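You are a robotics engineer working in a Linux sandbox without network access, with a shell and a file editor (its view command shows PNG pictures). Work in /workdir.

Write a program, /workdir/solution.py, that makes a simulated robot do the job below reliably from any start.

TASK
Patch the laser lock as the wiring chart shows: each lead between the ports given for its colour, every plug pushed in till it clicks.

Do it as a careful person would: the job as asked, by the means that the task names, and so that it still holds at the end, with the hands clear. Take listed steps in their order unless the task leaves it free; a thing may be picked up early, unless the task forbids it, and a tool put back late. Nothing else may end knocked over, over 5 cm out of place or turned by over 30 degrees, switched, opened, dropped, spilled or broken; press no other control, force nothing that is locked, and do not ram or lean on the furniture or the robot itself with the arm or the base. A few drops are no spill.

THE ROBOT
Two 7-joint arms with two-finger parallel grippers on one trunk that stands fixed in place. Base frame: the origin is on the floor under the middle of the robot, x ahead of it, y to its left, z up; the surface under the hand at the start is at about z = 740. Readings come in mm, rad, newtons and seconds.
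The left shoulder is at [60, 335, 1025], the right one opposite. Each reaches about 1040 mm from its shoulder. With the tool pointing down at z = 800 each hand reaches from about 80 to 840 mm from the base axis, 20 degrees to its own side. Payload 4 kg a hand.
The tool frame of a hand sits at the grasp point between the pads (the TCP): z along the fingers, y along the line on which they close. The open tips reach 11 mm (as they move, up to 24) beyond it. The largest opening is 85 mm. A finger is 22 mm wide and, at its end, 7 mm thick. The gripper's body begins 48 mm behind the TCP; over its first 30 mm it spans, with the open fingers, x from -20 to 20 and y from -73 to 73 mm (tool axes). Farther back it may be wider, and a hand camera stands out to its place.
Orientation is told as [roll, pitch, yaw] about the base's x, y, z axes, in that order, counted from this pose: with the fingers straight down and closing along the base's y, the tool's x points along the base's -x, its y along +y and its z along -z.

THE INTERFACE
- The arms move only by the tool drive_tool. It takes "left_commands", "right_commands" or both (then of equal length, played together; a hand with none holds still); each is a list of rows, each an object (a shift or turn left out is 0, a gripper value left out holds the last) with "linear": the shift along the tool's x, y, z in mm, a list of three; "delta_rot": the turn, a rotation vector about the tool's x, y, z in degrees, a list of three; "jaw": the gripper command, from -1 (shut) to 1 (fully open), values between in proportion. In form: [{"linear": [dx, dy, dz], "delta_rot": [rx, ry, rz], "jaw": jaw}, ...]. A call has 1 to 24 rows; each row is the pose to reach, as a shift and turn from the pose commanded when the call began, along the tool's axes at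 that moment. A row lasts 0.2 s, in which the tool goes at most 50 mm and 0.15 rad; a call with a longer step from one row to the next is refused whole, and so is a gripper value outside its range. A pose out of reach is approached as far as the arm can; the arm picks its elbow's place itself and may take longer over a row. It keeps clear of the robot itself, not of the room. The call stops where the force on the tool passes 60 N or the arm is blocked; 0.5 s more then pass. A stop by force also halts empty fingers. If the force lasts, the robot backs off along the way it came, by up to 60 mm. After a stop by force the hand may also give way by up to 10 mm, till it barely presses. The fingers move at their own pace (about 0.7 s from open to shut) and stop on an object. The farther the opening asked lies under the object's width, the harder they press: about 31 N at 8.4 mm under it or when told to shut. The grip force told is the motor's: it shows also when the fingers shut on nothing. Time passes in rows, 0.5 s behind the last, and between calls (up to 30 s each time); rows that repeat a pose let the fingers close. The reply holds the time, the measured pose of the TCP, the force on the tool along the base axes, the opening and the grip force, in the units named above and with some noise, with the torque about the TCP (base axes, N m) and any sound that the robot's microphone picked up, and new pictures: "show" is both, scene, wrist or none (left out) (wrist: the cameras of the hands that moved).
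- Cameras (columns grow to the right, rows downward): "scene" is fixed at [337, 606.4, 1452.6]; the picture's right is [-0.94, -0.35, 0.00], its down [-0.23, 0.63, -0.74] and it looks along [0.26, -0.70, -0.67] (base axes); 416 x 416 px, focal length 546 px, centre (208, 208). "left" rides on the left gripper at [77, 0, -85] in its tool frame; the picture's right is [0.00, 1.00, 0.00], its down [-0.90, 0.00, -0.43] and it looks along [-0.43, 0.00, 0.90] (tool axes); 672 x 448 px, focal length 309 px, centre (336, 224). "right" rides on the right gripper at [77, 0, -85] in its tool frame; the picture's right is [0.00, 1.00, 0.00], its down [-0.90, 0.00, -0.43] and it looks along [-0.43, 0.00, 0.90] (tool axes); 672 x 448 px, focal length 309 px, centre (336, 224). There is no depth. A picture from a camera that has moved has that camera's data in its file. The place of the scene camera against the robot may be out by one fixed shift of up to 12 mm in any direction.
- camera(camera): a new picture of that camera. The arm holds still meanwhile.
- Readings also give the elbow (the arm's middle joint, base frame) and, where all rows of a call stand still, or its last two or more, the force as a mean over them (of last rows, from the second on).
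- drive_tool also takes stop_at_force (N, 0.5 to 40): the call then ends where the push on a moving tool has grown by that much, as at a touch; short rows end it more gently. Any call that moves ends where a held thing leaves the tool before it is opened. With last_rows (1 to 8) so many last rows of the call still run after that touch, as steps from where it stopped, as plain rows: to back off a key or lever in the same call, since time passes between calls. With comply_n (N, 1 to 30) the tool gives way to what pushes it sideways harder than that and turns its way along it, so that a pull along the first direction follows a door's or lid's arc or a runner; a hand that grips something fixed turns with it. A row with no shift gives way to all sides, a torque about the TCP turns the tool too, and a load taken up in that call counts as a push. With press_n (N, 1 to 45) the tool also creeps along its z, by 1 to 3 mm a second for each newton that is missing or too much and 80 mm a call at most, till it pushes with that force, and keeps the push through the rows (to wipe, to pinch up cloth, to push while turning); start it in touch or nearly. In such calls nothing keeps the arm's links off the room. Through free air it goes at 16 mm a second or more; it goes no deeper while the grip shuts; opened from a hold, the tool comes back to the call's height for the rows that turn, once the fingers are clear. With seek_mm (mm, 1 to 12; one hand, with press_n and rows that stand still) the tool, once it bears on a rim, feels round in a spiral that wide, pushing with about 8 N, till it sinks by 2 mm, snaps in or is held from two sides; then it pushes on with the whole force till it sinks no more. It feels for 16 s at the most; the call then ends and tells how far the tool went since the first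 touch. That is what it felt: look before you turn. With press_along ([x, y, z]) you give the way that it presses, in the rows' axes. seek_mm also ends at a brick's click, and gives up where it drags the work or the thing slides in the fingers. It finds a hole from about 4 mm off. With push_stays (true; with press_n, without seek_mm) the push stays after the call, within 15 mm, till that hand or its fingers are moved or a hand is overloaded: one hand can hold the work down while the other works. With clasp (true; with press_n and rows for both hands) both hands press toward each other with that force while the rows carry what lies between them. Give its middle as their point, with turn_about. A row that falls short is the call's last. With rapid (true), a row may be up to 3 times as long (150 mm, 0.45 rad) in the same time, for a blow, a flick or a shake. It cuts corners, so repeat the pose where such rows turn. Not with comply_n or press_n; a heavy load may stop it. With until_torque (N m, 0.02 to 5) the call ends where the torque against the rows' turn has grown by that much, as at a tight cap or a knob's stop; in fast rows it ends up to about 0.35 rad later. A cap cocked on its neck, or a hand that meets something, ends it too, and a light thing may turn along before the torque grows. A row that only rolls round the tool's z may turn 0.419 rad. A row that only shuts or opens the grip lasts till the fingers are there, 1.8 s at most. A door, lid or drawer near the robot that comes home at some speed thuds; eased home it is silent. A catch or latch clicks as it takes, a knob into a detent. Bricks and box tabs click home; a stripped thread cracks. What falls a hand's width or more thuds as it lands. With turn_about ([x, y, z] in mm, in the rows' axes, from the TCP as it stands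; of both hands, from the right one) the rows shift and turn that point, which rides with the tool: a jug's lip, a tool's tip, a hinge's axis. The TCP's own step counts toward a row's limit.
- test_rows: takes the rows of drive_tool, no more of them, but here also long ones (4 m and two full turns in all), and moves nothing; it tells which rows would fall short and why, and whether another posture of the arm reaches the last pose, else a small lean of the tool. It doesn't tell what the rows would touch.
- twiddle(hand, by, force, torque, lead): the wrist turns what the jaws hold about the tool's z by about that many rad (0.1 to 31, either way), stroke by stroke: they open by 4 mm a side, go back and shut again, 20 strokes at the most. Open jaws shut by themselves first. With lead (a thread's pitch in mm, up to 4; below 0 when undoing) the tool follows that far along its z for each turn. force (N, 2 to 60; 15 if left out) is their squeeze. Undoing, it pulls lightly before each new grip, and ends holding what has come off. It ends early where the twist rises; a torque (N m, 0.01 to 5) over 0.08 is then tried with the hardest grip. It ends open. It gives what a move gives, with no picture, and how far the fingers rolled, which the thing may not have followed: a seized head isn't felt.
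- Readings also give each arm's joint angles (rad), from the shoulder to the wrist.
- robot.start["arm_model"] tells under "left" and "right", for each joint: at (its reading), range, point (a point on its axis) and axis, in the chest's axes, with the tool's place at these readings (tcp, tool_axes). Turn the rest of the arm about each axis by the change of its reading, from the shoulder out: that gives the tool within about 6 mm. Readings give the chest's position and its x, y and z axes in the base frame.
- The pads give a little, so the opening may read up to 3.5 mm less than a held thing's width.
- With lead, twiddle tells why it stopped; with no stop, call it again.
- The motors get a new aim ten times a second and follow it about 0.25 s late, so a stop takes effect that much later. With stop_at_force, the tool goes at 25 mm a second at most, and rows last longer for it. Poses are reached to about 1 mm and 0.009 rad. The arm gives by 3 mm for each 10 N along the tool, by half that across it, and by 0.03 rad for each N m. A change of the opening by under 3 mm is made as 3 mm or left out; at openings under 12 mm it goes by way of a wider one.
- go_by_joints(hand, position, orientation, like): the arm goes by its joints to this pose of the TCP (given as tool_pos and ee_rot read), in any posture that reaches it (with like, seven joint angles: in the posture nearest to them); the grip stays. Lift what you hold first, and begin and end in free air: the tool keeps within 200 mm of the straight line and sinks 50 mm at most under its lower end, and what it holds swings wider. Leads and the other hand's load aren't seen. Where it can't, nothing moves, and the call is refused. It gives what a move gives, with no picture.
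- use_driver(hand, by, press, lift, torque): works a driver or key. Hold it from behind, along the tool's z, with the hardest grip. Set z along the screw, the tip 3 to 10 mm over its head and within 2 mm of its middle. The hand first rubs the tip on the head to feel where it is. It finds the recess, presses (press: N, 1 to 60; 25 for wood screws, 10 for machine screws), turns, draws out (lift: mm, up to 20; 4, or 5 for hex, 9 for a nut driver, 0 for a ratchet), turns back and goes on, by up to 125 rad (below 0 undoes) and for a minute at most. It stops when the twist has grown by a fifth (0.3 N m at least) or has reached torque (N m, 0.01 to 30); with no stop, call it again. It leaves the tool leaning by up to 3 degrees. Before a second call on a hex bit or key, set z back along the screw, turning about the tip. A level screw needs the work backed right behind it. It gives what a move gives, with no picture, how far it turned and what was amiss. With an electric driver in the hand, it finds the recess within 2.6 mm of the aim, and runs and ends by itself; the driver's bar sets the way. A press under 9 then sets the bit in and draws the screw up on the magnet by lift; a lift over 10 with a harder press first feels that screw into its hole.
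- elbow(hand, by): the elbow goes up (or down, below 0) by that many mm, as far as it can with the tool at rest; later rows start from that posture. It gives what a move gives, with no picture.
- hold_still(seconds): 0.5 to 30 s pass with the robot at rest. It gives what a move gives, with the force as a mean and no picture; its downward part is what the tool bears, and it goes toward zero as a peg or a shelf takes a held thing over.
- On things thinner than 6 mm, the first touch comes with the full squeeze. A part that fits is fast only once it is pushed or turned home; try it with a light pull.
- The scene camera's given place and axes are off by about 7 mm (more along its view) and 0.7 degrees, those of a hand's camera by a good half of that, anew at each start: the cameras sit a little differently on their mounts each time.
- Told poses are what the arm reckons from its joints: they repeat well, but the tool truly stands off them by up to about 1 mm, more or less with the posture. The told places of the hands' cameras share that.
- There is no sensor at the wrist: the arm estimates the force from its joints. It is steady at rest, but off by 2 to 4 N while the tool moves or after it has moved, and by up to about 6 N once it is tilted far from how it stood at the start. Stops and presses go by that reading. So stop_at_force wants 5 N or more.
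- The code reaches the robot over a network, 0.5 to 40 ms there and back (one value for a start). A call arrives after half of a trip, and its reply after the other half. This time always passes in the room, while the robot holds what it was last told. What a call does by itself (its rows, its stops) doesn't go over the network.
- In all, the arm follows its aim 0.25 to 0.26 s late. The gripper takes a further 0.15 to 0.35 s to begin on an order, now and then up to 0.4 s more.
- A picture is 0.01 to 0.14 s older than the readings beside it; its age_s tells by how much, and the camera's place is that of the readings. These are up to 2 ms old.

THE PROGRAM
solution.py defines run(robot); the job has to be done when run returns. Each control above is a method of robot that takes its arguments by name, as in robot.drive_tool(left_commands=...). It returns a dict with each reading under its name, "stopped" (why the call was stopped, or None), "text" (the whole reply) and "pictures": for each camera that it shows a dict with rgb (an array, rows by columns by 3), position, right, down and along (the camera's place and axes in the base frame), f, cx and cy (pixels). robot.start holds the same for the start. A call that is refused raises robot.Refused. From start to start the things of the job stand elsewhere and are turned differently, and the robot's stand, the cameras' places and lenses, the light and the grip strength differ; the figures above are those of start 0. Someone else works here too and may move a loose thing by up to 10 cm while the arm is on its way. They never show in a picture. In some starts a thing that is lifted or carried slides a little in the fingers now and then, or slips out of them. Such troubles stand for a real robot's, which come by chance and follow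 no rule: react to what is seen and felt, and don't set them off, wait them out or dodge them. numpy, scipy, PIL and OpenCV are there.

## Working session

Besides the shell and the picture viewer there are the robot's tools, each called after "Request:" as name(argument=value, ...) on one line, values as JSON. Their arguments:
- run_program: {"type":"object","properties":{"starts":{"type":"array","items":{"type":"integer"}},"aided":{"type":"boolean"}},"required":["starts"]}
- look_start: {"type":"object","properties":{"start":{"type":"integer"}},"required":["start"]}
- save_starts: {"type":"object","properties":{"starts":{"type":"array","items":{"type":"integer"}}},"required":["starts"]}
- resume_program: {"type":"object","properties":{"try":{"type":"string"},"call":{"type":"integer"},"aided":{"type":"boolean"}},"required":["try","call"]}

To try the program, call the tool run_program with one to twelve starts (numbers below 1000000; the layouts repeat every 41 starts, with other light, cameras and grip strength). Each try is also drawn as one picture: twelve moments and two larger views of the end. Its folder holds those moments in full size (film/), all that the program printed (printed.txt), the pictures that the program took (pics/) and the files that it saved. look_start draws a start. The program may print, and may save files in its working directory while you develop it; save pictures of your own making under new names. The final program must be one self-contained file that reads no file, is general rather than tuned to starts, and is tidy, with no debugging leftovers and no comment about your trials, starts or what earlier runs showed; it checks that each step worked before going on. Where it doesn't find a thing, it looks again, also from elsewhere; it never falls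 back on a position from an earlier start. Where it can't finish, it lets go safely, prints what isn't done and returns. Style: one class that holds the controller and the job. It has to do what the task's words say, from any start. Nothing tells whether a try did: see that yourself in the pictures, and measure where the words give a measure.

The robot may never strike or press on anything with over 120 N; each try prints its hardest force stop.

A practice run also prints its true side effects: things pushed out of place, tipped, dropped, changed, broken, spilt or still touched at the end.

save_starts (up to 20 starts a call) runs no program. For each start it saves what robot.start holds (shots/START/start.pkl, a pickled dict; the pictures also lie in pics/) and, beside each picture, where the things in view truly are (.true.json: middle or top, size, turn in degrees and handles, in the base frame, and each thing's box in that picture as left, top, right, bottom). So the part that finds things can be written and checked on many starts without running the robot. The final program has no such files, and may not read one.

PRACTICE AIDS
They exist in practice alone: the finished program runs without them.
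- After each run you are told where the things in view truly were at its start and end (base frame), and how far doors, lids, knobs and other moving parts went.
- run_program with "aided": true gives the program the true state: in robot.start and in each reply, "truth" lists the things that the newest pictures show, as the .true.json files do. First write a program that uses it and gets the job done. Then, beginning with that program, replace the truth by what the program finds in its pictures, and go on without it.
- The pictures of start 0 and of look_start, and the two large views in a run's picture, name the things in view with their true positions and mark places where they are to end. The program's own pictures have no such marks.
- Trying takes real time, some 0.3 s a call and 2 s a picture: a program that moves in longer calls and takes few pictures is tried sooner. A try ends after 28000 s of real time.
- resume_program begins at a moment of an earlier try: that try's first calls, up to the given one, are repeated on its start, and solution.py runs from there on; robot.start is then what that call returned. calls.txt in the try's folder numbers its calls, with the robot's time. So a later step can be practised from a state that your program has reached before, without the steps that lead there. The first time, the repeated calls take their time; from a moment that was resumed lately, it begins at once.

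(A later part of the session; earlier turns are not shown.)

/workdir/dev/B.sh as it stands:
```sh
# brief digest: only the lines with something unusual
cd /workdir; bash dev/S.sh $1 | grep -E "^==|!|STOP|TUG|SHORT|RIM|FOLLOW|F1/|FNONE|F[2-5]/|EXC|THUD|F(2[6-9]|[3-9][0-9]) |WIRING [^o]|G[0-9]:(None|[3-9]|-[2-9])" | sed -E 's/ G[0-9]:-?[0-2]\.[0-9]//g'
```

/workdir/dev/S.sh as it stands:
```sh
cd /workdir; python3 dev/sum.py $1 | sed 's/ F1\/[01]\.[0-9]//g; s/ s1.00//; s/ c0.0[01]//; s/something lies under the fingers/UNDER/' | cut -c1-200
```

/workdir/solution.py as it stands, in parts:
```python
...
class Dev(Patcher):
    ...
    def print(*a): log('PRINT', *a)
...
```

Request:
run_program(starts=[187,150,143,71,72,73,74,75,76,77,78,79])

```text
start 187: the program ran to its end; ended at 436 s after 265 calls; force stops 0; side effects: none; picture: runs/041_start187/film.png
truly, at the start (base frame, mm): yellow patch lead middle [267.0, -47.0, 743.0]; yellow plug middle [381.0, -53.0, 746.0], turned -109.0 degrees; yellow plug middle [359.0, -115.0, 746.0], turned -107.0 degrees; blue patch lead middle [282.0, 172.0, 743.0]; blue plug middle [387.0, 218.0, 746.0], turned -83.0 degrees; blue plug middle [395.0, 153.0, 746.0], turned -83.0 degrees; green patch lead middle [326.0, -251.0, 743.0]; green plug middle [439.0, -269.0, 746.0], turned -116.0 degrees; green plug middle [410.0, -328.0, 746.0], turned -116.0 degrees; red patch lead middle [322.0, -114.0, 744.0]; red plug middle [435.0, -98.0, 746.0], turned -96.0 degrees; red plug middle [425.0, -164.0, 746.0], turned -100.0 degrees; coil spacer middle [530.0, -437.0, 779.0], turned -90.0 degrees; coil spacer middle [530.0, -485.0, 779.0], turned -90.0 degrees; lock chassis middle [578.0, -112.0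, 790.0], turned -91.0 degrees; trap coil middle [400.0, -479.0, 749.0], turned -86.0 degrees
truly, at the end (base frame, mm): yellow patch lead middle [393.0, -16.0, 763.0]; yellow plug middle [500.0, 50.0, 782.0], turned -91.0 degrees; yellow plug middle [496.0, -87.0, 781.0], turned -92.0 degrees; blue patch lead middle [391.0, -20.0, 761.0]; blue plug middle [498.0, 5.0, 782.0], turned -92.0 degrees; blue plug middle [497.0, -42.0, 782.0], turned -91.0 degrees; green patch lead middle [402.0, -168.0, 771.0]; green plug middle [496.0, -133.0, 782.0], turned -92.0 degrees; green plug middle [494.0, -225.0, 782.0], turned -92.0 degrees; red patch lead middle [390.0, -205.0, 763.0]; red plug middle [494.0, -179.0, 782.0], turned -92.0 degrees; red plug middle [492.0, -272.0, 782.0], turned -90.0 degrees; heat shield middle [490.0, 385.0, 797.0], turned -90.0 degrees; coil spacer middle [530.0, -437.0, 779.0], turned -90.0 degrees; coil spacer middle [530.0, -485.0, 779.0], turned -90.0 degrees; steel nozzle middle [365.0, 360.0, 762.0], turned -90.0 degrees
8 filled; t 436.0 ; notes 0

start 150: the program ran to its end; ended at 421 s after 264 calls; force stops 0; side effects: none; picture: runs/041_start150/film.png
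truly, at the start (base frame, mm): yellow patch lead middle [293.0, 69.0, 744.0]; yellow plug middle [386.0, 134.0, 746.0], turned -68.0 degrees; yellow plug middle [407.0, 74.0, 746.0], turned -71.0 degrees; blue patch lead middle [301.0, 212.0, 743.0]; blue plug middle [400.0, 269.0, 746.0], turned -77.0 degrees; blue plug middle [415.0, 205.0, 746.0], turned -77.0 degrees; green patch lead middle [242.0, -133.0, 743.0]; green plug middle [352.0, -102.0, 746.0], turned -91.0 degrees; green plug middle [351.0, -168.0, 746.0], turned -91.0 degrees; red patch lead middle [281.0, 32.0, 744.0]; red plug middle [392.0, 15.0, 747.0], turned -115.0 degrees; red plug middle [367.0, -46.0, 746.0], turned -118.0 degrees; coil spacer middle [530.0, -337.0, 779.0], turned -90.0 degrees; lock chassis middle [569.0, 93.0, 790.0], turned -90.0 degrees; coil spacer middle [530.0, -385.0, 779.0], turned -90.0 degrees; heat shield middle [490.0, 485.0, 797.0], turned -90.0 degrees
truly, at the end (base frame, mm): yellow patch lead middle [394.0, 150.0, 767.0]; yellow plug middle [487.0, 253.0, 782.0], turned -88.0 degrees; yellow plug middle [487.0, 115.0, 781.0], turned -88.0 degrees; blue patch lead middle [380.0, 181.0, 761.0]; blue plug middle [487.0, 208.0, 782.0], turned -90.0 degrees; blue plug middle [487.0, 162.0, 782.0], turned -90.0 degrees; green patch lead middle [380.0, 27.0, 763.0]; green plug middle [487.0, 70.0, 782.0], turned -90.0 degrees; green plug middle [487.0, -22.0, 782.0], turned -90.0 degrees; red patch lead middle [391.0, 12.0, 762.0]; red plug middle [487.0, 24.0, 782.0], turned -92.0 degrees; red plug middle [487.0, -68.0, 782.0], turned -91.0 degrees; heat shield middle [490.0, 485.0, 797.0], turned -90.0 degrees; coil spacer middle [530.0, -385.0, 779.0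], turned -90.0 degrees; coil spacer middle [530.0, -433.0, 779.0], turned -90.0 degrees; coil spacer middle [530.0, -337.0, 779.0], turned -90.0 degrees
8 filled; t 420.7 ; notes 0

start 143: the program ran to its end; ended at 433 s after 260 calls; force stops 0; side effects: none; picture: runs/041_start143/film.png
truly, at the start (base frame, mm): yellow patch lead middle [329.0, -42.0, 743.0]; yellow plug middle [419.0, 28.0, 746.0], turned -69.0 degrees; yellow plug middle [443.0, -33.0, 746.0], turned -69.0 degrees; blue patch lead middle [281.0, 152.0, 743.0]; blue plug middle [395.0, 146.0, 746.0], turned -110.0 degrees; blue plug middle [372.0, 84.0, 746.0], turned -110.0 degrees; green patch lead middle [333.0, -360.0, 743.0]; green plug middle [436.0, -312.0, 746.0], turned -82.0 degrees; green plug middle [445.0, -378.0, 746.0], turned -82.0 degrees; red patch lead middle [312.0, -204.0, 743.0]; red plug middle [388.0, -119.0, 746.0], turned -59.0 degrees; red plug middle [423.0, -175.0, 746.0], turned -59.0 degrees; coil spacer middle [530.0, -487.0, 779.0], turned -90.0 degrees; coil spacer middle [530.0, -535.0, 779.0], turned -90.0 degrees; coil spacer middle [530.0, -583.0, 779.0], turned -90.0 degrees; spacer stand middle [530.0, -535.0, 751.0], turned -90.0 degrees
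truly, at the end (base frame, mm): yellow patch lead middle [391.0, -14.0, 761.0]; yellow plug middle [496.0, -82.0, 782.0], turned -90.0 degrees; blue patch lead middle [389.0, -15.0, 764.0]; blue plug middle [496.0, 10.0, 783.0], turned -90.0 degrees; blue plug middle [496.0, -36.0, 782.0], turned -90.0 degrees; green patch lead middle [388.0, -173.0, 762.0]; green plug middle [495.0, -128.0, 782.0], turned -90.0 degrees; green plug middle [494.0, -220.0, 782.0], turned -90.0 degrees; red patch lead middle [389.0, -220.0, 761.0]; red plug middle [496.0, -174.0, 782.0], turned -90.0 degrees; red plug middle [495.0, -266.0, 782.0], turned -90.0 degrees; heat shield middle [490.0, 335.0, 797.0], turned -90.0 degrees; coil spacer middle [530.0, -487.0, 779.0], turned -90.0 degrees; steel nozzle middle [365.0, 310.0, 762.0], turned -90.0 degrees; coil spacer middle [530.0, -535.0, 779.0], turned -90.0 degrees; gasket peg middle [345.0, 390.0, 751.0], turned -90.0 degrees
8 filled; t 432.7 ; notes 0

start 71: the program ran to its end; ended at 475 s after 284 calls; force stops 0; side effects: none; picture: runs/041_start71/film.png
truly, at the start (base frame, mm): yellow patch lead middle [335.0, 117.0, 743.0]; yellow plug middle [437.0, 169.0, 746.0], turned -79.0 degrees; yellow plug middle [449.0, 105.0, 746.0], turned -79.0 degrees; blue patch lead middle [469.0, 379.0, 743.0]; blue plug middle [571.0, 432.0, 746.0], turned -79.0 degrees; blue plug middle [583.0, 367.0, 746.0], turned -79.0 degrees; green patch lead middle [365.0, -128.0, 744.0]; green plug middle [480.0, -125.0, 746.0], turned -106.0 degrees; green plug middle [462.0, -189.0, 746.0], turned -107.0 degrees; red patch lead middle [360.0, -49.0, 744.0]; red plug middle [448.0, 24.0, 746.0], turned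 -66.0 degrees; red plug middle [474.0, -36.0, 746.0], turned -72.0 degrees; heat shield middle [540.0, 535.0, 797.0], turned -90.0 degrees; steel nozzle middle [415.0, 510.0, 762.0], turned -90.0 degrees; lock chassis middle [626.0, 60.0, 790.0], turned -88.0 degrees; nozzle gasket middle [395.0, 590.0, 759.0], turned -90.0 degrees
truly, at the end (base frame, mm): yellow patch lead middle [437.0, 148.0, 761.0]; yellow plug middle [539.0, 219.0, 781.0], turned -88.0 degrees; yellow plug middle [544.0, 81.0, 782.0], turned -89.0 degrees; blue patch lead middle [443.0, 127.0, 774.0]; blue plug middle [541.0, 173.0, 782.0], turned -88.0 degrees; blue plug middle [543.0, 127.0, 782.0], turned 93.0 degrees; green patch lead middle [445.0, -21.0, 776.0]; green plug middle [546.0, 35.0, 782.0], turned -88.0 degrees; green plug middle [548.0, -57.0, 782.0], turned -88.0 degrees; red patch lead middle [447.0, -47.0, 774.0]; red plug middle [547.0, -11.0, 782.0], turned -88.0 degrees; red plug middle [549.0, -103.0, 782.0], turned 90.0 degrees; heat shield middle [540.0, 535.0, 797.0], turned -90.0 degrees; coil spacer middle [580.0, -383.0, 779.0], turned -90.0 degrees; coil spacer middle [580.0, -335.0, 779.0], turned -90.0 degrees; trap coil middle [450.0, -330.0, 749.0], turned -86.0 degrees
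8 filled; t 474.7 ; notes 0

start 72: the program ran to its end; ended at 591 s after 363 calls; force stops 0; side effects: none; picture: runs/041_start72/film.png
truly, at the start (base frame, mm): yellow patch lead middle [404.0, -101.0, 743.0]; yellow plug middle [498.0, -35.0, 746.0], turned -72.0 degrees; yellow plug middle [519.0, -97.0, 746.0], turned -72.0 degrees; blue patch lead middle [355.0, 80.0, 743.0]; blue plug middle [455.0, 135.0, 746.0], turned -77.0 degrees; blue plug middle [469.0, 71.0, 746.0], turned -77.0 degrees; green patch lead middle [440.0, -415.0, 743.0]; green plug middle [521.0, -334.0, 746.0], turned -62.0 degrees; green plug middle [552.0, -392.0, 746.0], turned -62.0 degrees; red patch lead middle [400.0, -206.0, 743.0]; red plug middle [495.0, -142.0, 746.0], turned -73.0 degrees; red plug middle [514.0, -206.0, 746.0], turned -73.0 degrees; coil spacer middle [630.0, -487.0, 779.0], turned -90.0 degrees; trap coil middle [500.0, -530.0, 749.0], turned -86.0 degrees; coil spacer middle [630.0, -535.0, 779.0], turned -90.0 degrees; coil spacer middle [630.0, -583.0, 779.0], turned -90.0 degrees
truly, at the end (base frame, mm): yellow patch lead middle [484.0, 23.0, 764.0]; yellow plug middle [587.0, 94.0, 782.0], turned -87.0 degrees; yellow plug middle [592.0, -44.0, 782.0], turned -88.0 degrees; blue patch lead middle [483.0, 18.0, 761.0]; blue plug middle [588.0, 48.0, 781.0], turned -88.0 degrees; blue plug middle [590.0, 2.0, 782.0], turned -87.0 degrees; green patch lead middle [488.0, -138.0, 765.0]; green plug middle [594.0, -90.0, 782.0], turned -88.0 degrees; green plug middle [597.0, -182.0, 783.0], turned -89.0 degrees; red patch lead middle [490.0, -182.0, 761.0]; red plug middle [595.0, -136.0, 782.0], turned -88.0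 degrees; red plug middle [599.0, -227.0, 781.0], turned -88.0 degrees; nozzle gasket middle [445.0, 390.0, 759.0], turned -90.0 degrees; heat shield middle [590.0, 335.0, 797.0], turned -90.0 degrees; steel nozzle middle [465.0, 310.0, 762.0], turned -90.0 degrees; gasket peg middle [445.0, 390.0, 751.0], turned -90.0 degrees
8 filled; t 590.9 ; notes 0

start 73: the program ran to its end; ended at 506 s after 316 calls; force stops 0; side effects: none; picture: runs/041_start73/film.png
truly, at the start (base frame, mm): yellow patch lead middle [353.0, 39.0, 743.0]; yellow plug middle [447.0, 104.0, 746.0], turned -72.0 degrees; yellow plug middle [467.0, 41.0, 746.0], turned -72.0 degrees; blue patch lead middle [332.0, 239.0, 743.0]; blue plug middle [445.0, 219.0, 746.0], turned -116.0 degrees; blue plug middle [416.0, 160.0, 746.0], turned -116.0 degrees; green patch lead middle [287.0, -126.0, 743.0]; green plug middle [400.0, -144.0, 747.0], turned -116.0 degrees; green plug middle [372.0, -204.0, 746.0], turned -116.0 degrees; red patch lead middle [369.0, -121.0, 744.0]; red plug middle [477.0, -82.0, 746.0], turned -93.0 degrees; red plug middle [474.0, -149.0, 746.0], turned -93.0 degrees; steel nozzle middle [415.0, 410.0, 762.0], turned -90.0 degrees; heat shield middle [540.0, 435.0, 797.0], turned -90.0 degrees; coil spacer middle [580.0, -387.0, 779.0], turned -90.0 degrees; lock chassis middle [631.0, 16.0, 790.0], turned -90.0 degrees
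truly, at the end (base frame, mm): yellow patch lead middle [444.0, 107.0, 761.0]; yellow plug middle [549.0, 177.0, 781.0], turned -89.0 degrees; yellow plug middle [548.0, 39.0, 781.0], turned -91.0 degrees; blue patch lead middle [445.0, 126.0, 762.0]; blue plug middle [549.0, 132.0, 781.0], turned -92.0 degrees; blue plug middle [549.0, 85.0, 783.0], turned -91.0 degrees; green patch lead middle [459.0, -28.0, 769.0]; green plug middle [549.0, -7.0, 782.0], turned 91.0 degrees; green plug middle [549.0, -98.0, 782.0], turned -92.0 degrees; red patch lead middle [446.0, -86.0, 760.0]; red plug middle [549.0, -52.0, 782.0], turned -91.0 degrees; red plug middle [548.0, -144.0, 781.0], turned -91.0 degrees; heat shield middle [540.0, 435.0, 797.0], turned -90.0 degrees; steel nozzle middle [415.0, 410.0, 762.0], turned -90.0 degrees; coil spacer middle [580.0, -387.0, 779.0], turned -90.0 degrees; trap coil middle [450.0, -429.0, 749.0], turned -86.0 degrees
8 filled; t 505.6 ; notes 1

start 74: the program ran to its end; ended at 489 s after 315 calls; force stops 0; side effects: none; picture: runs/041_start74/film.png
truly, at the start (base frame, mm): yellow patch lead middle [320.0, 40.0, 743.0]; yellow plug middle [423.0, 91.0, 746.0], turned -81.0 degrees; yellow plug middle [434.0, 26.0, 746.0], turned -81.0 degrees; blue patch lead middle [325.0, 158.0, 743.0]; blue plug middle [423.0, 217.0, 746.0], turned -76.0 degrees; blue plug middle [440.0, 153.0, 746.0], turned -76.0 degrees; green patch lead middle [300.0, -253.0, 743.0]; green plug middle [407.0, -210.0, 746.0], turned -85.0 degrees; green plug middle [412.0, -276.0, 746.0], turned -85.0 degrees; red patch lead middle [324.0, -68.0, 743.0]; red plug middle [435.0, -96.0, 746.0], turned -121.0 degrees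; red plug middle [401.0, -153.0, 746.0], turned -121.0 degrees; lock chassis middle [579.0, 12.0, 790.0], turned -89.0 degrees; heat shield middle [490.0, 435.0, 797.0], turned -90.0 degrees; steel nozzle middle [365.0, 410.0, 762.0], turned -90.0 degrees; wiring chart middle [781.0, -5.0, 898.0], turned -90.0 degrees
truly, at the end (base frame, mm): yellow patch lead middle [390.0, 99.0, 764.0]; yellow plug middle [496.0, 33.0, 782.0], turned -89.0 degrees; blue patch lead middle [398.0, 79.0, 759.0]; blue plug middle [494.0, 124.0, 782.0], turned -86.0 degrees; blue plug middle [495.0, 79.0, 781.0], turned -88.0 degrees; green patch lead middle [392.0, -60.0, 761.0]; green plug middle [497.0, -13.0, 782.0], turned -88.0 degrees; green plug middle [500.0, -105.0, 781.0], turned -89.0 degrees; red patch lead middle [393.0, -113.0, 762.0]; red plug middle [499.0, -59.0, 782.0], turned -89.0 degrees; red plug middle [501.0, -151.0, 782.0], turned -89.0 degrees; heat shield middle [490.0, 435.0, 797.0], turned -90.0 degrees; coil spacer middle [530.0, -387.0, 779.0], turned -90.0 degrees; coil spacer middle [530.0, -435.0, 779.0], turned -90.0 degrees; coil spacer middle [530.0, -483.0, 779.0], turned -90.0 degrees; steel nozzle middle [365.0, 410.0, 762.0], turned -90.0 degrees
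8 filled; t 489.3 ; notes 0

start 75: the program ran to its end; ended at 422 s after 264 calls; force stops 0; side effects: none; picture: runs/041_start75/film.png
truly, at the start (base frame, mm): yellow patch lead middle [318.0, -55.0, 743.0]; yellow plug middle [399.0, 26.0, 746.0], turned -61.0 degrees; yellow plug middle [430.0, -32.0, 746.0], turned -61.0 degrees; blue patch lead middle [266.0, 70.0, 743.0]; blue plug middle [351.0, 146.0, 746.0], turned -65.0 degrees; blue plug middle [379.0, 87.0, 746.0], turned -65.0 degrees; green patch lead middle [300.0, -281.0, 743.0]; green plug middle [395.0, -218.0, 746.0], turned -74.0 degrees; green plug middle [414.0, -282.0, 746.0], turned -74.0 degrees; red patch lead middle [332.0, -151.0, 743.0]; red plug middle [440.0, -115.0, 746.0], turned -89.0 degrees; red plug middle [442.0, -181.0, 746.0], turned -89.0 degrees; coil spacer middle [530.0, -437.0, 779.0], turned -90.0 degrees; lock chassis middle [585.0, -112.0, 790.0], turned -90.0 degrees; coil spacer middle [530.0, -485.0, 779.0], turned -90.0 degrees; trap coil middle [400.0, -479.0, 749.0], turned -86.0 degrees
truly, at the end (base frame, mm): yellow patch lead middle [398.0, -18.0, 761.0]; yellow plug middle [503.0, 49.0, 782.0], turned -89.0 degrees; yellow plug middle [503.0, -88.0, 782.0], turned -91.0 degrees; blue patch lead middle [395.0, -21.0, 763.0]; blue plug middle [503.0, 3.0, 782.0], turned -90.0 degrees; blue plug middle [503.0, -43.0, 782.0], turned -90.0 degrees; green patch lead middle [398.0, -199.0, 762.0]; green plug middle [503.0, -135.0, 782.0], turned -89.0 degrees; green plug middle [502.0, -227.0, 782.0], turned -89.0 degrees; red patch lead middle [396.0, -218.0, 764.0]; red plug middle [503.0, -181.0, 782.0], turned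 -90.0 degrees; red plug middle [503.0, -272.0, 782.0], turned -91.0 degrees; heat shield middle [490.0, 385.0, 797.0], turned -90.0 degrees; coil spacer middle [530.0, -437.0, 779.0], turned -90.0 degrees; coil spacer middle [530.0, -485.0, 779.0], turned -90.0 degrees; steel nozzle middle [365.0, 360.0, 762.0], turned -90.0 degrees
8 filled; t 421.9 ; notes 0

start 76: the program ran to its end; ended at 427 s after 262 calls; force stops 0; side effects: none; picture: runs/041_start76/film.png
truly, at the start (base frame, mm): yellow patch lead middle [314.0, -3.0, 743.0]; yellow plug middle [400.0, 73.0, 746.0], turned -65.0 degrees; yellow plug middle [427.0, 13.0, 746.0], turned -65.0 degrees; blue patch lead middle [256.0, 154.0, 743.0]; blue plug middle [352.0, 215.0, 746.0], turned -75.0 degrees; blue plug middle [370.0, 151.0, 746.0], turned -75.0 degrees; green patch lead middle [240.0, -213.0, 743.0]; green plug middle [336.0, -151.0, 746.0], turned -74.0 degrees; green plug middle [355.0, -214.0, 746.0], turned -74.0 degrees; red patch lead middle [320.0, -107.0, 743.0]; red plug middle [410.0, -45.0, 746.0], turned -64.0 degrees; red plug middle [438.0, -104.0, 746.0], turned -64.0 degrees; heat shield middle [490.0, 435.0, 797.0], turned -90.0 degrees; steel nozzle middle [365.0, 410.0, 762.0], turned -90.0 degrees; lock chassis middle [577.0, 6.0, 790.0], turned -91.0 degrees; nozzle gasket middle [345.0, 490.0, 759.0], turned -90.0 degrees
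truly, at the end (base frame, mm): yellow patch lead middle [392.0, 100.0, 764.0]; yellow plug middle [498.0, 168.0, 782.0], turned -91.0 degrees; yellow plug middle [495.0, 31.0, 782.0], turned -91.0 degrees; blue patch lead middle [403.0, 70.0, 765.0]; blue plug middle [497.0, 122.0, 782.0], turned -90.0 degrees; blue plug middle [496.0, 76.0, 782.0], turned -91.0 degrees; green patch lead middle [387.0, -59.0, 763.0]; green plug middle [495.0, -16.0, 782.0], turned -91.0 degrees; green plug middle [493.0, -107.0, 782.0], turned -91.0 degrees; red patch lead middle [387.0, -92.0, 762.0]; red plug middle [493.0, -62.0, 781.0], turned -91.0 degrees; red plug middle [492.0, -153.0, 782.0], turned -91.0 degrees; heat shield middle [490.0, 435.0, 797.0], turned -90.0 degrees; coil spacer middle [530.0, -387.0, 779.0], turned -90.0 degrees; coil spacer middle [530.0, -435.0, 779.0], turned -90.0 degrees; coil spacer middle [530.0, -483.0, 779.0], turned -90.0 degrees
8 filled; t 427.1 ; notes 0

start 77: the program ran to its end; ended at 421 s after 264 calls; force stops 0; side effects: none; picture: runs/041_start77/film.png
truly, at the start (base frame, mm): yellow patch lead middle [343.0, -29.0, 743.0]; yellow plug middle [451.0, 8.0, 746.0], turned -88.0 degrees; yellow plug middle [454.0, -58.0, 746.0], turned -88.0 degrees; blue patch lead middle [347.0, 100.0, 743.0]; blue plug middle [420.0, 188.0, 746.0], turned -57.0 degrees; blue plug middle [457.0, 133.0, 746.0], turned -57.0 degrees; green patch lead middle [282.0, -234.0, 743.0]; green plug middle [386.0, -185.0, 746.0], turned -81.0 degrees; green plug middle [395.0, -250.0, 746.0], turned -81.0 degrees; red patch lead middle [359.0, -134.0, 743.0]; red plug middle [472.0, -112.0, 746.0], turned -96.0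 degrees; red plug middle [465.0, -178.0, 746.0], turned -96.0 degrees; lock chassis middle [620.0, -37.0, 790.0], turned -88.0 degrees; heat shield middle [540.0, 385.0, 797.0], turned -90.0 degrees; steel nozzle middle [415.0, 360.0, 762.0], turned -90.0 degrees; coil spacer middle [580.0, -437.0, 779.0], turned -90.0 degrees
truly, at the end (base frame, mm): yellow patch lead middle [431.0, 46.0, 761.0]; yellow plug middle [534.0, 122.0, 782.0], turned -89.0 degrees; yellow plug middle [537.0, -16.0, 781.0], turned -88.0 degrees; blue patch lead middle [433.0, 41.0, 769.0]; blue plug middle [535.0, 75.0, 782.0], turned -86.0 degrees; blue plug middle [536.0, 30.0, 782.0], turned -90.0 degrees; green patch lead middle [436.0, -130.0, 764.0]; green plug middle [539.0, -62.0, 782.0], turned -88.0 degrees; green plug middle [541.0, -154.0, 782.0], turned -88.0 degrees; red patch lead middle [434.0, -147.0, 762.0]; red plug middle [539.0, -108.0, 782.0], turned -89.0 degrees; red plug middle [542.0, -200.0, 782.0], turned -89.0 degrees; heat shield middle [540.0, 385.0, 797.0], turned -90.0 degrees; steel nozzle middle [415.0, 360.0, 762.0], turned -90.0 degrees; nozzle gasket middle [395.0, 440.0, 759.0], turned -90.0 degrees; coil spacer middle [580.0, -437.0, 779.0], turned -90.0 degrees
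8 filled; t 421.1 ; notes 0

start 78: the program ran to its end; ended at 429 s after 263 calls; force stops 0; side effects: none; picture: runs/041_start78/film.png
truly, at the start (base frame, mm): yellow patch lead middle [351.0, 128.0, 743.0]; yellow plug middle [466.0, 133.0, 746.0], turned -104.0 degrees; yellow plug middle [450.0, 69.0, 746.0], turned -104.0 degrees; blue patch lead middle [333.0, 304.0, 743.0]; blue plug middle [447.0, 319.0, 746.0], turned -99.0 degrees; blue plug middle [436.0, 254.0, 746.0], turned -99.0 degrees; green patch lead middle [346.0, -195.0, 743.0]; green plug middle [458.0, -175.0, 746.0], turned -97.0 degrees; green plug middle [451.0, -240.0, 746.0], turned -97.0 degrees; red patch lead middle [367.0, -26.0, 743.0]; red plug middle [473.0, 17.0, 746.0], turned -85.0 degrees; red plug middle [479.0, -49.0, 746.0], turned -85.0 degrees; heat shield middle [540.0, 485.0, 797.0], turned -90.0 degrees; steel nozzle middle [415.0, 460.0, 762.0], turned -90.0 degrees; lock chassis middle [616.0, 26.0, 790.0], turned -89.0 degrees; coil spacer middle [580.0, -337.0, 779.0], turned -90.0 degrees
truly, at the end (base frame, mm): yellow patch lead middle [428.0, 117.0, 761.0]; yellow plug middle [531.0, 185.0, 781.0], turned -89.0 degrees; yellow plug middle [534.0, 48.0, 781.0], turned -90.0 degrees; blue patch lead middle [425.0, 113.0, 763.0]; blue plug middle [532.0, 139.0, 782.0], turned -89.0 degrees; blue plug middle [533.0, 93.0, 782.0], turned -89.0 degrees; green patch lead middle [428.0, -44.0, 764.0]; green plug middle [534.0, 1.0, 782.0], turned -89.0 degrees; green plug middle [536.0, -91.0, 782.0], turned -89.0 degrees; red patch lead middle [429.0, -94.0, 761.0]; red plug middle [535.0, -45.0, 781.0], turned -89.0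 degrees; red plug middle [536.0, -137.0, 782.0], turned -89.0 degrees; heat shield middle [540.0, 485.0, 797.0], turned -90.0 degrees; steel nozzle middle [415.0, 460.0, 762.0], turned -90.0 degrees; trap coil middle [450.0, -379.0, 749.0], turned -86.0 degrees; coil spacer middle [580.0, -385.0, 779.0], turned -90.0 degrees
8 filled; t 428.6 ; notes 0

start 79: the program ran to its end; ended at 418 s after 255 calls; force stops 0; side effects: none; picture: runs/041_start79/film.png
truly, at the start (base frame, mm): yellow patch lead middle [284.0, 78.0, 744.0]; yellow plug middle [389.0, 122.0, 747.0], turned -79.0 degrees; yellow plug middle [397.0, 59.0, 746.0], turned -85.0 degrees; blue patch lead middle [312.0, 153.0, 743.0]; blue plug middle [394.0, 233.0, 746.0], turned -62.0 degrees; blue plug middle [424.0, 174.0, 746.0], turned -62.0 degrees; green patch lead middle [275.0, -175.0, 743.0]; green plug middle [386.0, -148.0, 746.0], turned -93.0 degrees; green plug middle [382.0, -215.0, 746.0], turned -93.0 degrees; red patch lead middle [278.0, -21.0, 743.0]; red plug middle [392.0, -11.0, 746.0], turned -102.0 degrees; red plug middle [378.0, -76.0, 746.0], turned -102.0 degrees; heat shield middle [490.0, 485.0, 797.0], turned -90.0 degrees; steel nozzle middle [365.0, 460.0, 762.0], turned -90.0 degrees; lock chassis middle [568.0, 73.0, 790.0], turned -89.0 degrees
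truly, at the end (base frame, mm): yellow patch lead middle [380.0, 160.0, 762.0]; yellow plug middle [486.0, 94.0, 782.0], turned -89.0 degrees; blue patch lead middle [378.0, 154.0, 762.0]; blue plug middle [483.0, 186.0, 782.0], turned -89.0 degrees; blue plug middle [485.0, 140.0, 782.0], turned -88.0 degrees; green patch lead middle [397.0, 28.0, 772.0]; green plug middle [486.0, 48.0, 782.0], turned 92.0 degrees; green plug middle [488.0, -43.0, 782.0], turned -91.0 degrees; red patch lead middle [383.0, -42.0, 761.0]; red plug middle [488.0, 2.0, 782.0], turned -89.0 degrees; red plug middle [490.0, -89.0, 782.0], turned -89.0 degrees; heat shield middle [490.0, 485.0, 797.0], turned -90.0 degrees; coil spacer middle [530.0, -385.0, 779.0], turned -90.0 degrees; coil spacer middle [530.0, -433.0, 779.0], turned -90.0 degrees; coil spacer middle [530.0, -337.0, 779.0], turned -90.0 degrees; steel nozzle middle [365.0, 460.0, 762.0], turned -90.0 degrees
8 filled; t 417.5 ; notes 0
```

```bash
cd /workdir; bash dev/B.sh 041 | cut -c1-220 | head -70; grep -ho "  F[0-9N][^ ]*" runs/041_*/log.txt | sed 's,/.*,,' | sort | uniq -c;  grep -h FOLLOW runs/041_*/log.txt; bash dev/S.sh 041_start72 | cut -c1-260 | head -40
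```

```text
== 041_start143
== 041_start150
== 041_start187
== 041_start71
 #200 r[486, -31] y-47 s0.89 c0.13 ->8r H(-4,22,-15) H(-4,22,-16) F29 adv13 ok
 #240 b[578, 353] y13 ->3l TUG
== 041_start72
 #224 g[551, -378] y-59 ->7r H(-4,24,-20) H(-3,24,-20) F25 adv15 SHORT H(6,20,-17) PRESS PINCH7 F33 adv4 SHORT STOP#267 STOP#268 G7:3.5 PRESS PINCH7 F34 adv5 SHORT STOP#285 STOP#286 G7:4.2 PRES
== 041_start73
 #142 g[402, -135] y-37 c0.19 ->5r STOP#151 H(-7,23,-3) H(-6,23,-2) F11 adv8 ok
 #199 y[444, 106] y17 ->1l H(-4,22,-11) H(-2,21,-7) F28 adv17 RIM !#224 the yellow plug slipped in the fingers. G1:6.5 PRESS PINCH7 F34 adv4 SHORT F1/2.0 G1:None
 #283 b[414, 158] y-26 s0.94 c0.11 ->3l H(-4,23,-10) H(-3,23,-9) F15 adv8 ok F1/2.0
== 041_start74
 #143 y[432, 25] y9 ->4r H(-4,21,-12) H(-1,21,-15) F29 adv4 SHORT H(4,20,-19) G4:6.3 PRESS PINCH7 F32 adv4 SHORT G4:None
== 041_start75
== 041_start76
== 041_start77
== 041_start78
== 041_start79
    109   F1
== 041_start72
 WIRING ok
 #29 b[469, 70] y13 ->3l H(-6,20,-11) H(-6,20,-10) F17 adv8 ok
 #57 b[458, 136] y45 s0.99 ->2l H(-6,21,-11) H(-7,21,-10) F18 adv8 ok
 #85 r[494, -145] y17 ->6r H(-5,22,-12) H(-6,22,-12) F18 adv8 ok
 #114 r[512, -212] y10 c0.02 ->8r H(-4,22,-12) H(-5,22,-12) F20 adv8 ok
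 #142 y[495, -38] y18 ->1r H(-4,21,-12) H(-5,22,-12) F10 adv8 ok
 #169 y[521, -98] y-32 c0.03 ->4r H(-6,21,-12) H(-5,21,-11) F13 adv7 ok
 #197 g[516, -337] y28 ->5r H(-4,22,-12) H(-5,22,-12) F9 adv8 ok
 #224 g[551, -378] y-59 ->7r H(-4,24,-20) H(-3,24,-20) F25 adv15 SHORT H(6,20,-17) G7:2.8 PRESS PINCH7 F33 adv4 SHORT STOP#267 STOP#268 G7:3.5 PRESS PINCH7 F34 adv5 SHORT STOP#285 STOP#286 G7:4.2 PRES
 #332 g[533, -187] y-3 ->7r H(-5,23,-10) H(-5,23,-11) F20 adv8 ok G1:0.7 G2:1.5 G3:0.6 G4:1.1 G5:0.5 G6:0.4 G7:0.2 G8:0.3
```

```bash
cd /workdir; for s in 143 74 79; do bash dev/S.sh 041_start$s | tail -1 | cut -c1-260; done; cp src/main.py solution.py; python3 -m pyflakes solution.py 2>&1 | head; python3 - <<'E'
import ast,re
s=open('/workdir/solution.py').read(); t=ast.parse(s)
names=[n.name for n in ast.walk(t) if isinstance(n,(ast.FunctionDef,ast.ClassDef))]+[x.id for n in t.body if isinstance(n,ast.Assign) for tg in n.targets for x in ast.walk(tg) if isinstance(x,ast.Name)]
print('unused:',[n for n in names if len(re.findall(r'\b'+n+r'\b',s))<2])
E
grep -n -i -E "open\(|pickle|truth|start [0-9]|debug|TODO" solution.py; wc -l solution.py
```

```text
 #228 b[402, 145] y41 ->2l H(-6,22,-10) H(-7,22,-7) F19 adv9 ok G1:0.2 G2:-0.3 G3:0.1 G4:0.3 G5:1.0 G6:0.5 G7:1.9 G8:1.5
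 #283 b[439, 149] y35 s0.87 c0.06 ->3l H(-5,22,-22) H(-5,22,-20) F13 adv7 ok G1:0.0 G2:0.7 G3:1.3 G4:0.4 G5:0.6 G6:0.6 G7:0.5 G8:0.5
 #224 b[390, 232] y27 s0.81 c0.20 ->2l H(-6,22,-12) H(-6,22,-10) F10 adv7 ok G1:-0.4 G2:0.1 G3:-0.3 G4:0.0 G5:0.8 G6:0.2 G7:1.4 G8:0.2
python3.13: No module named pyflakes
unused: ['__init__']
1167 solution.py
```

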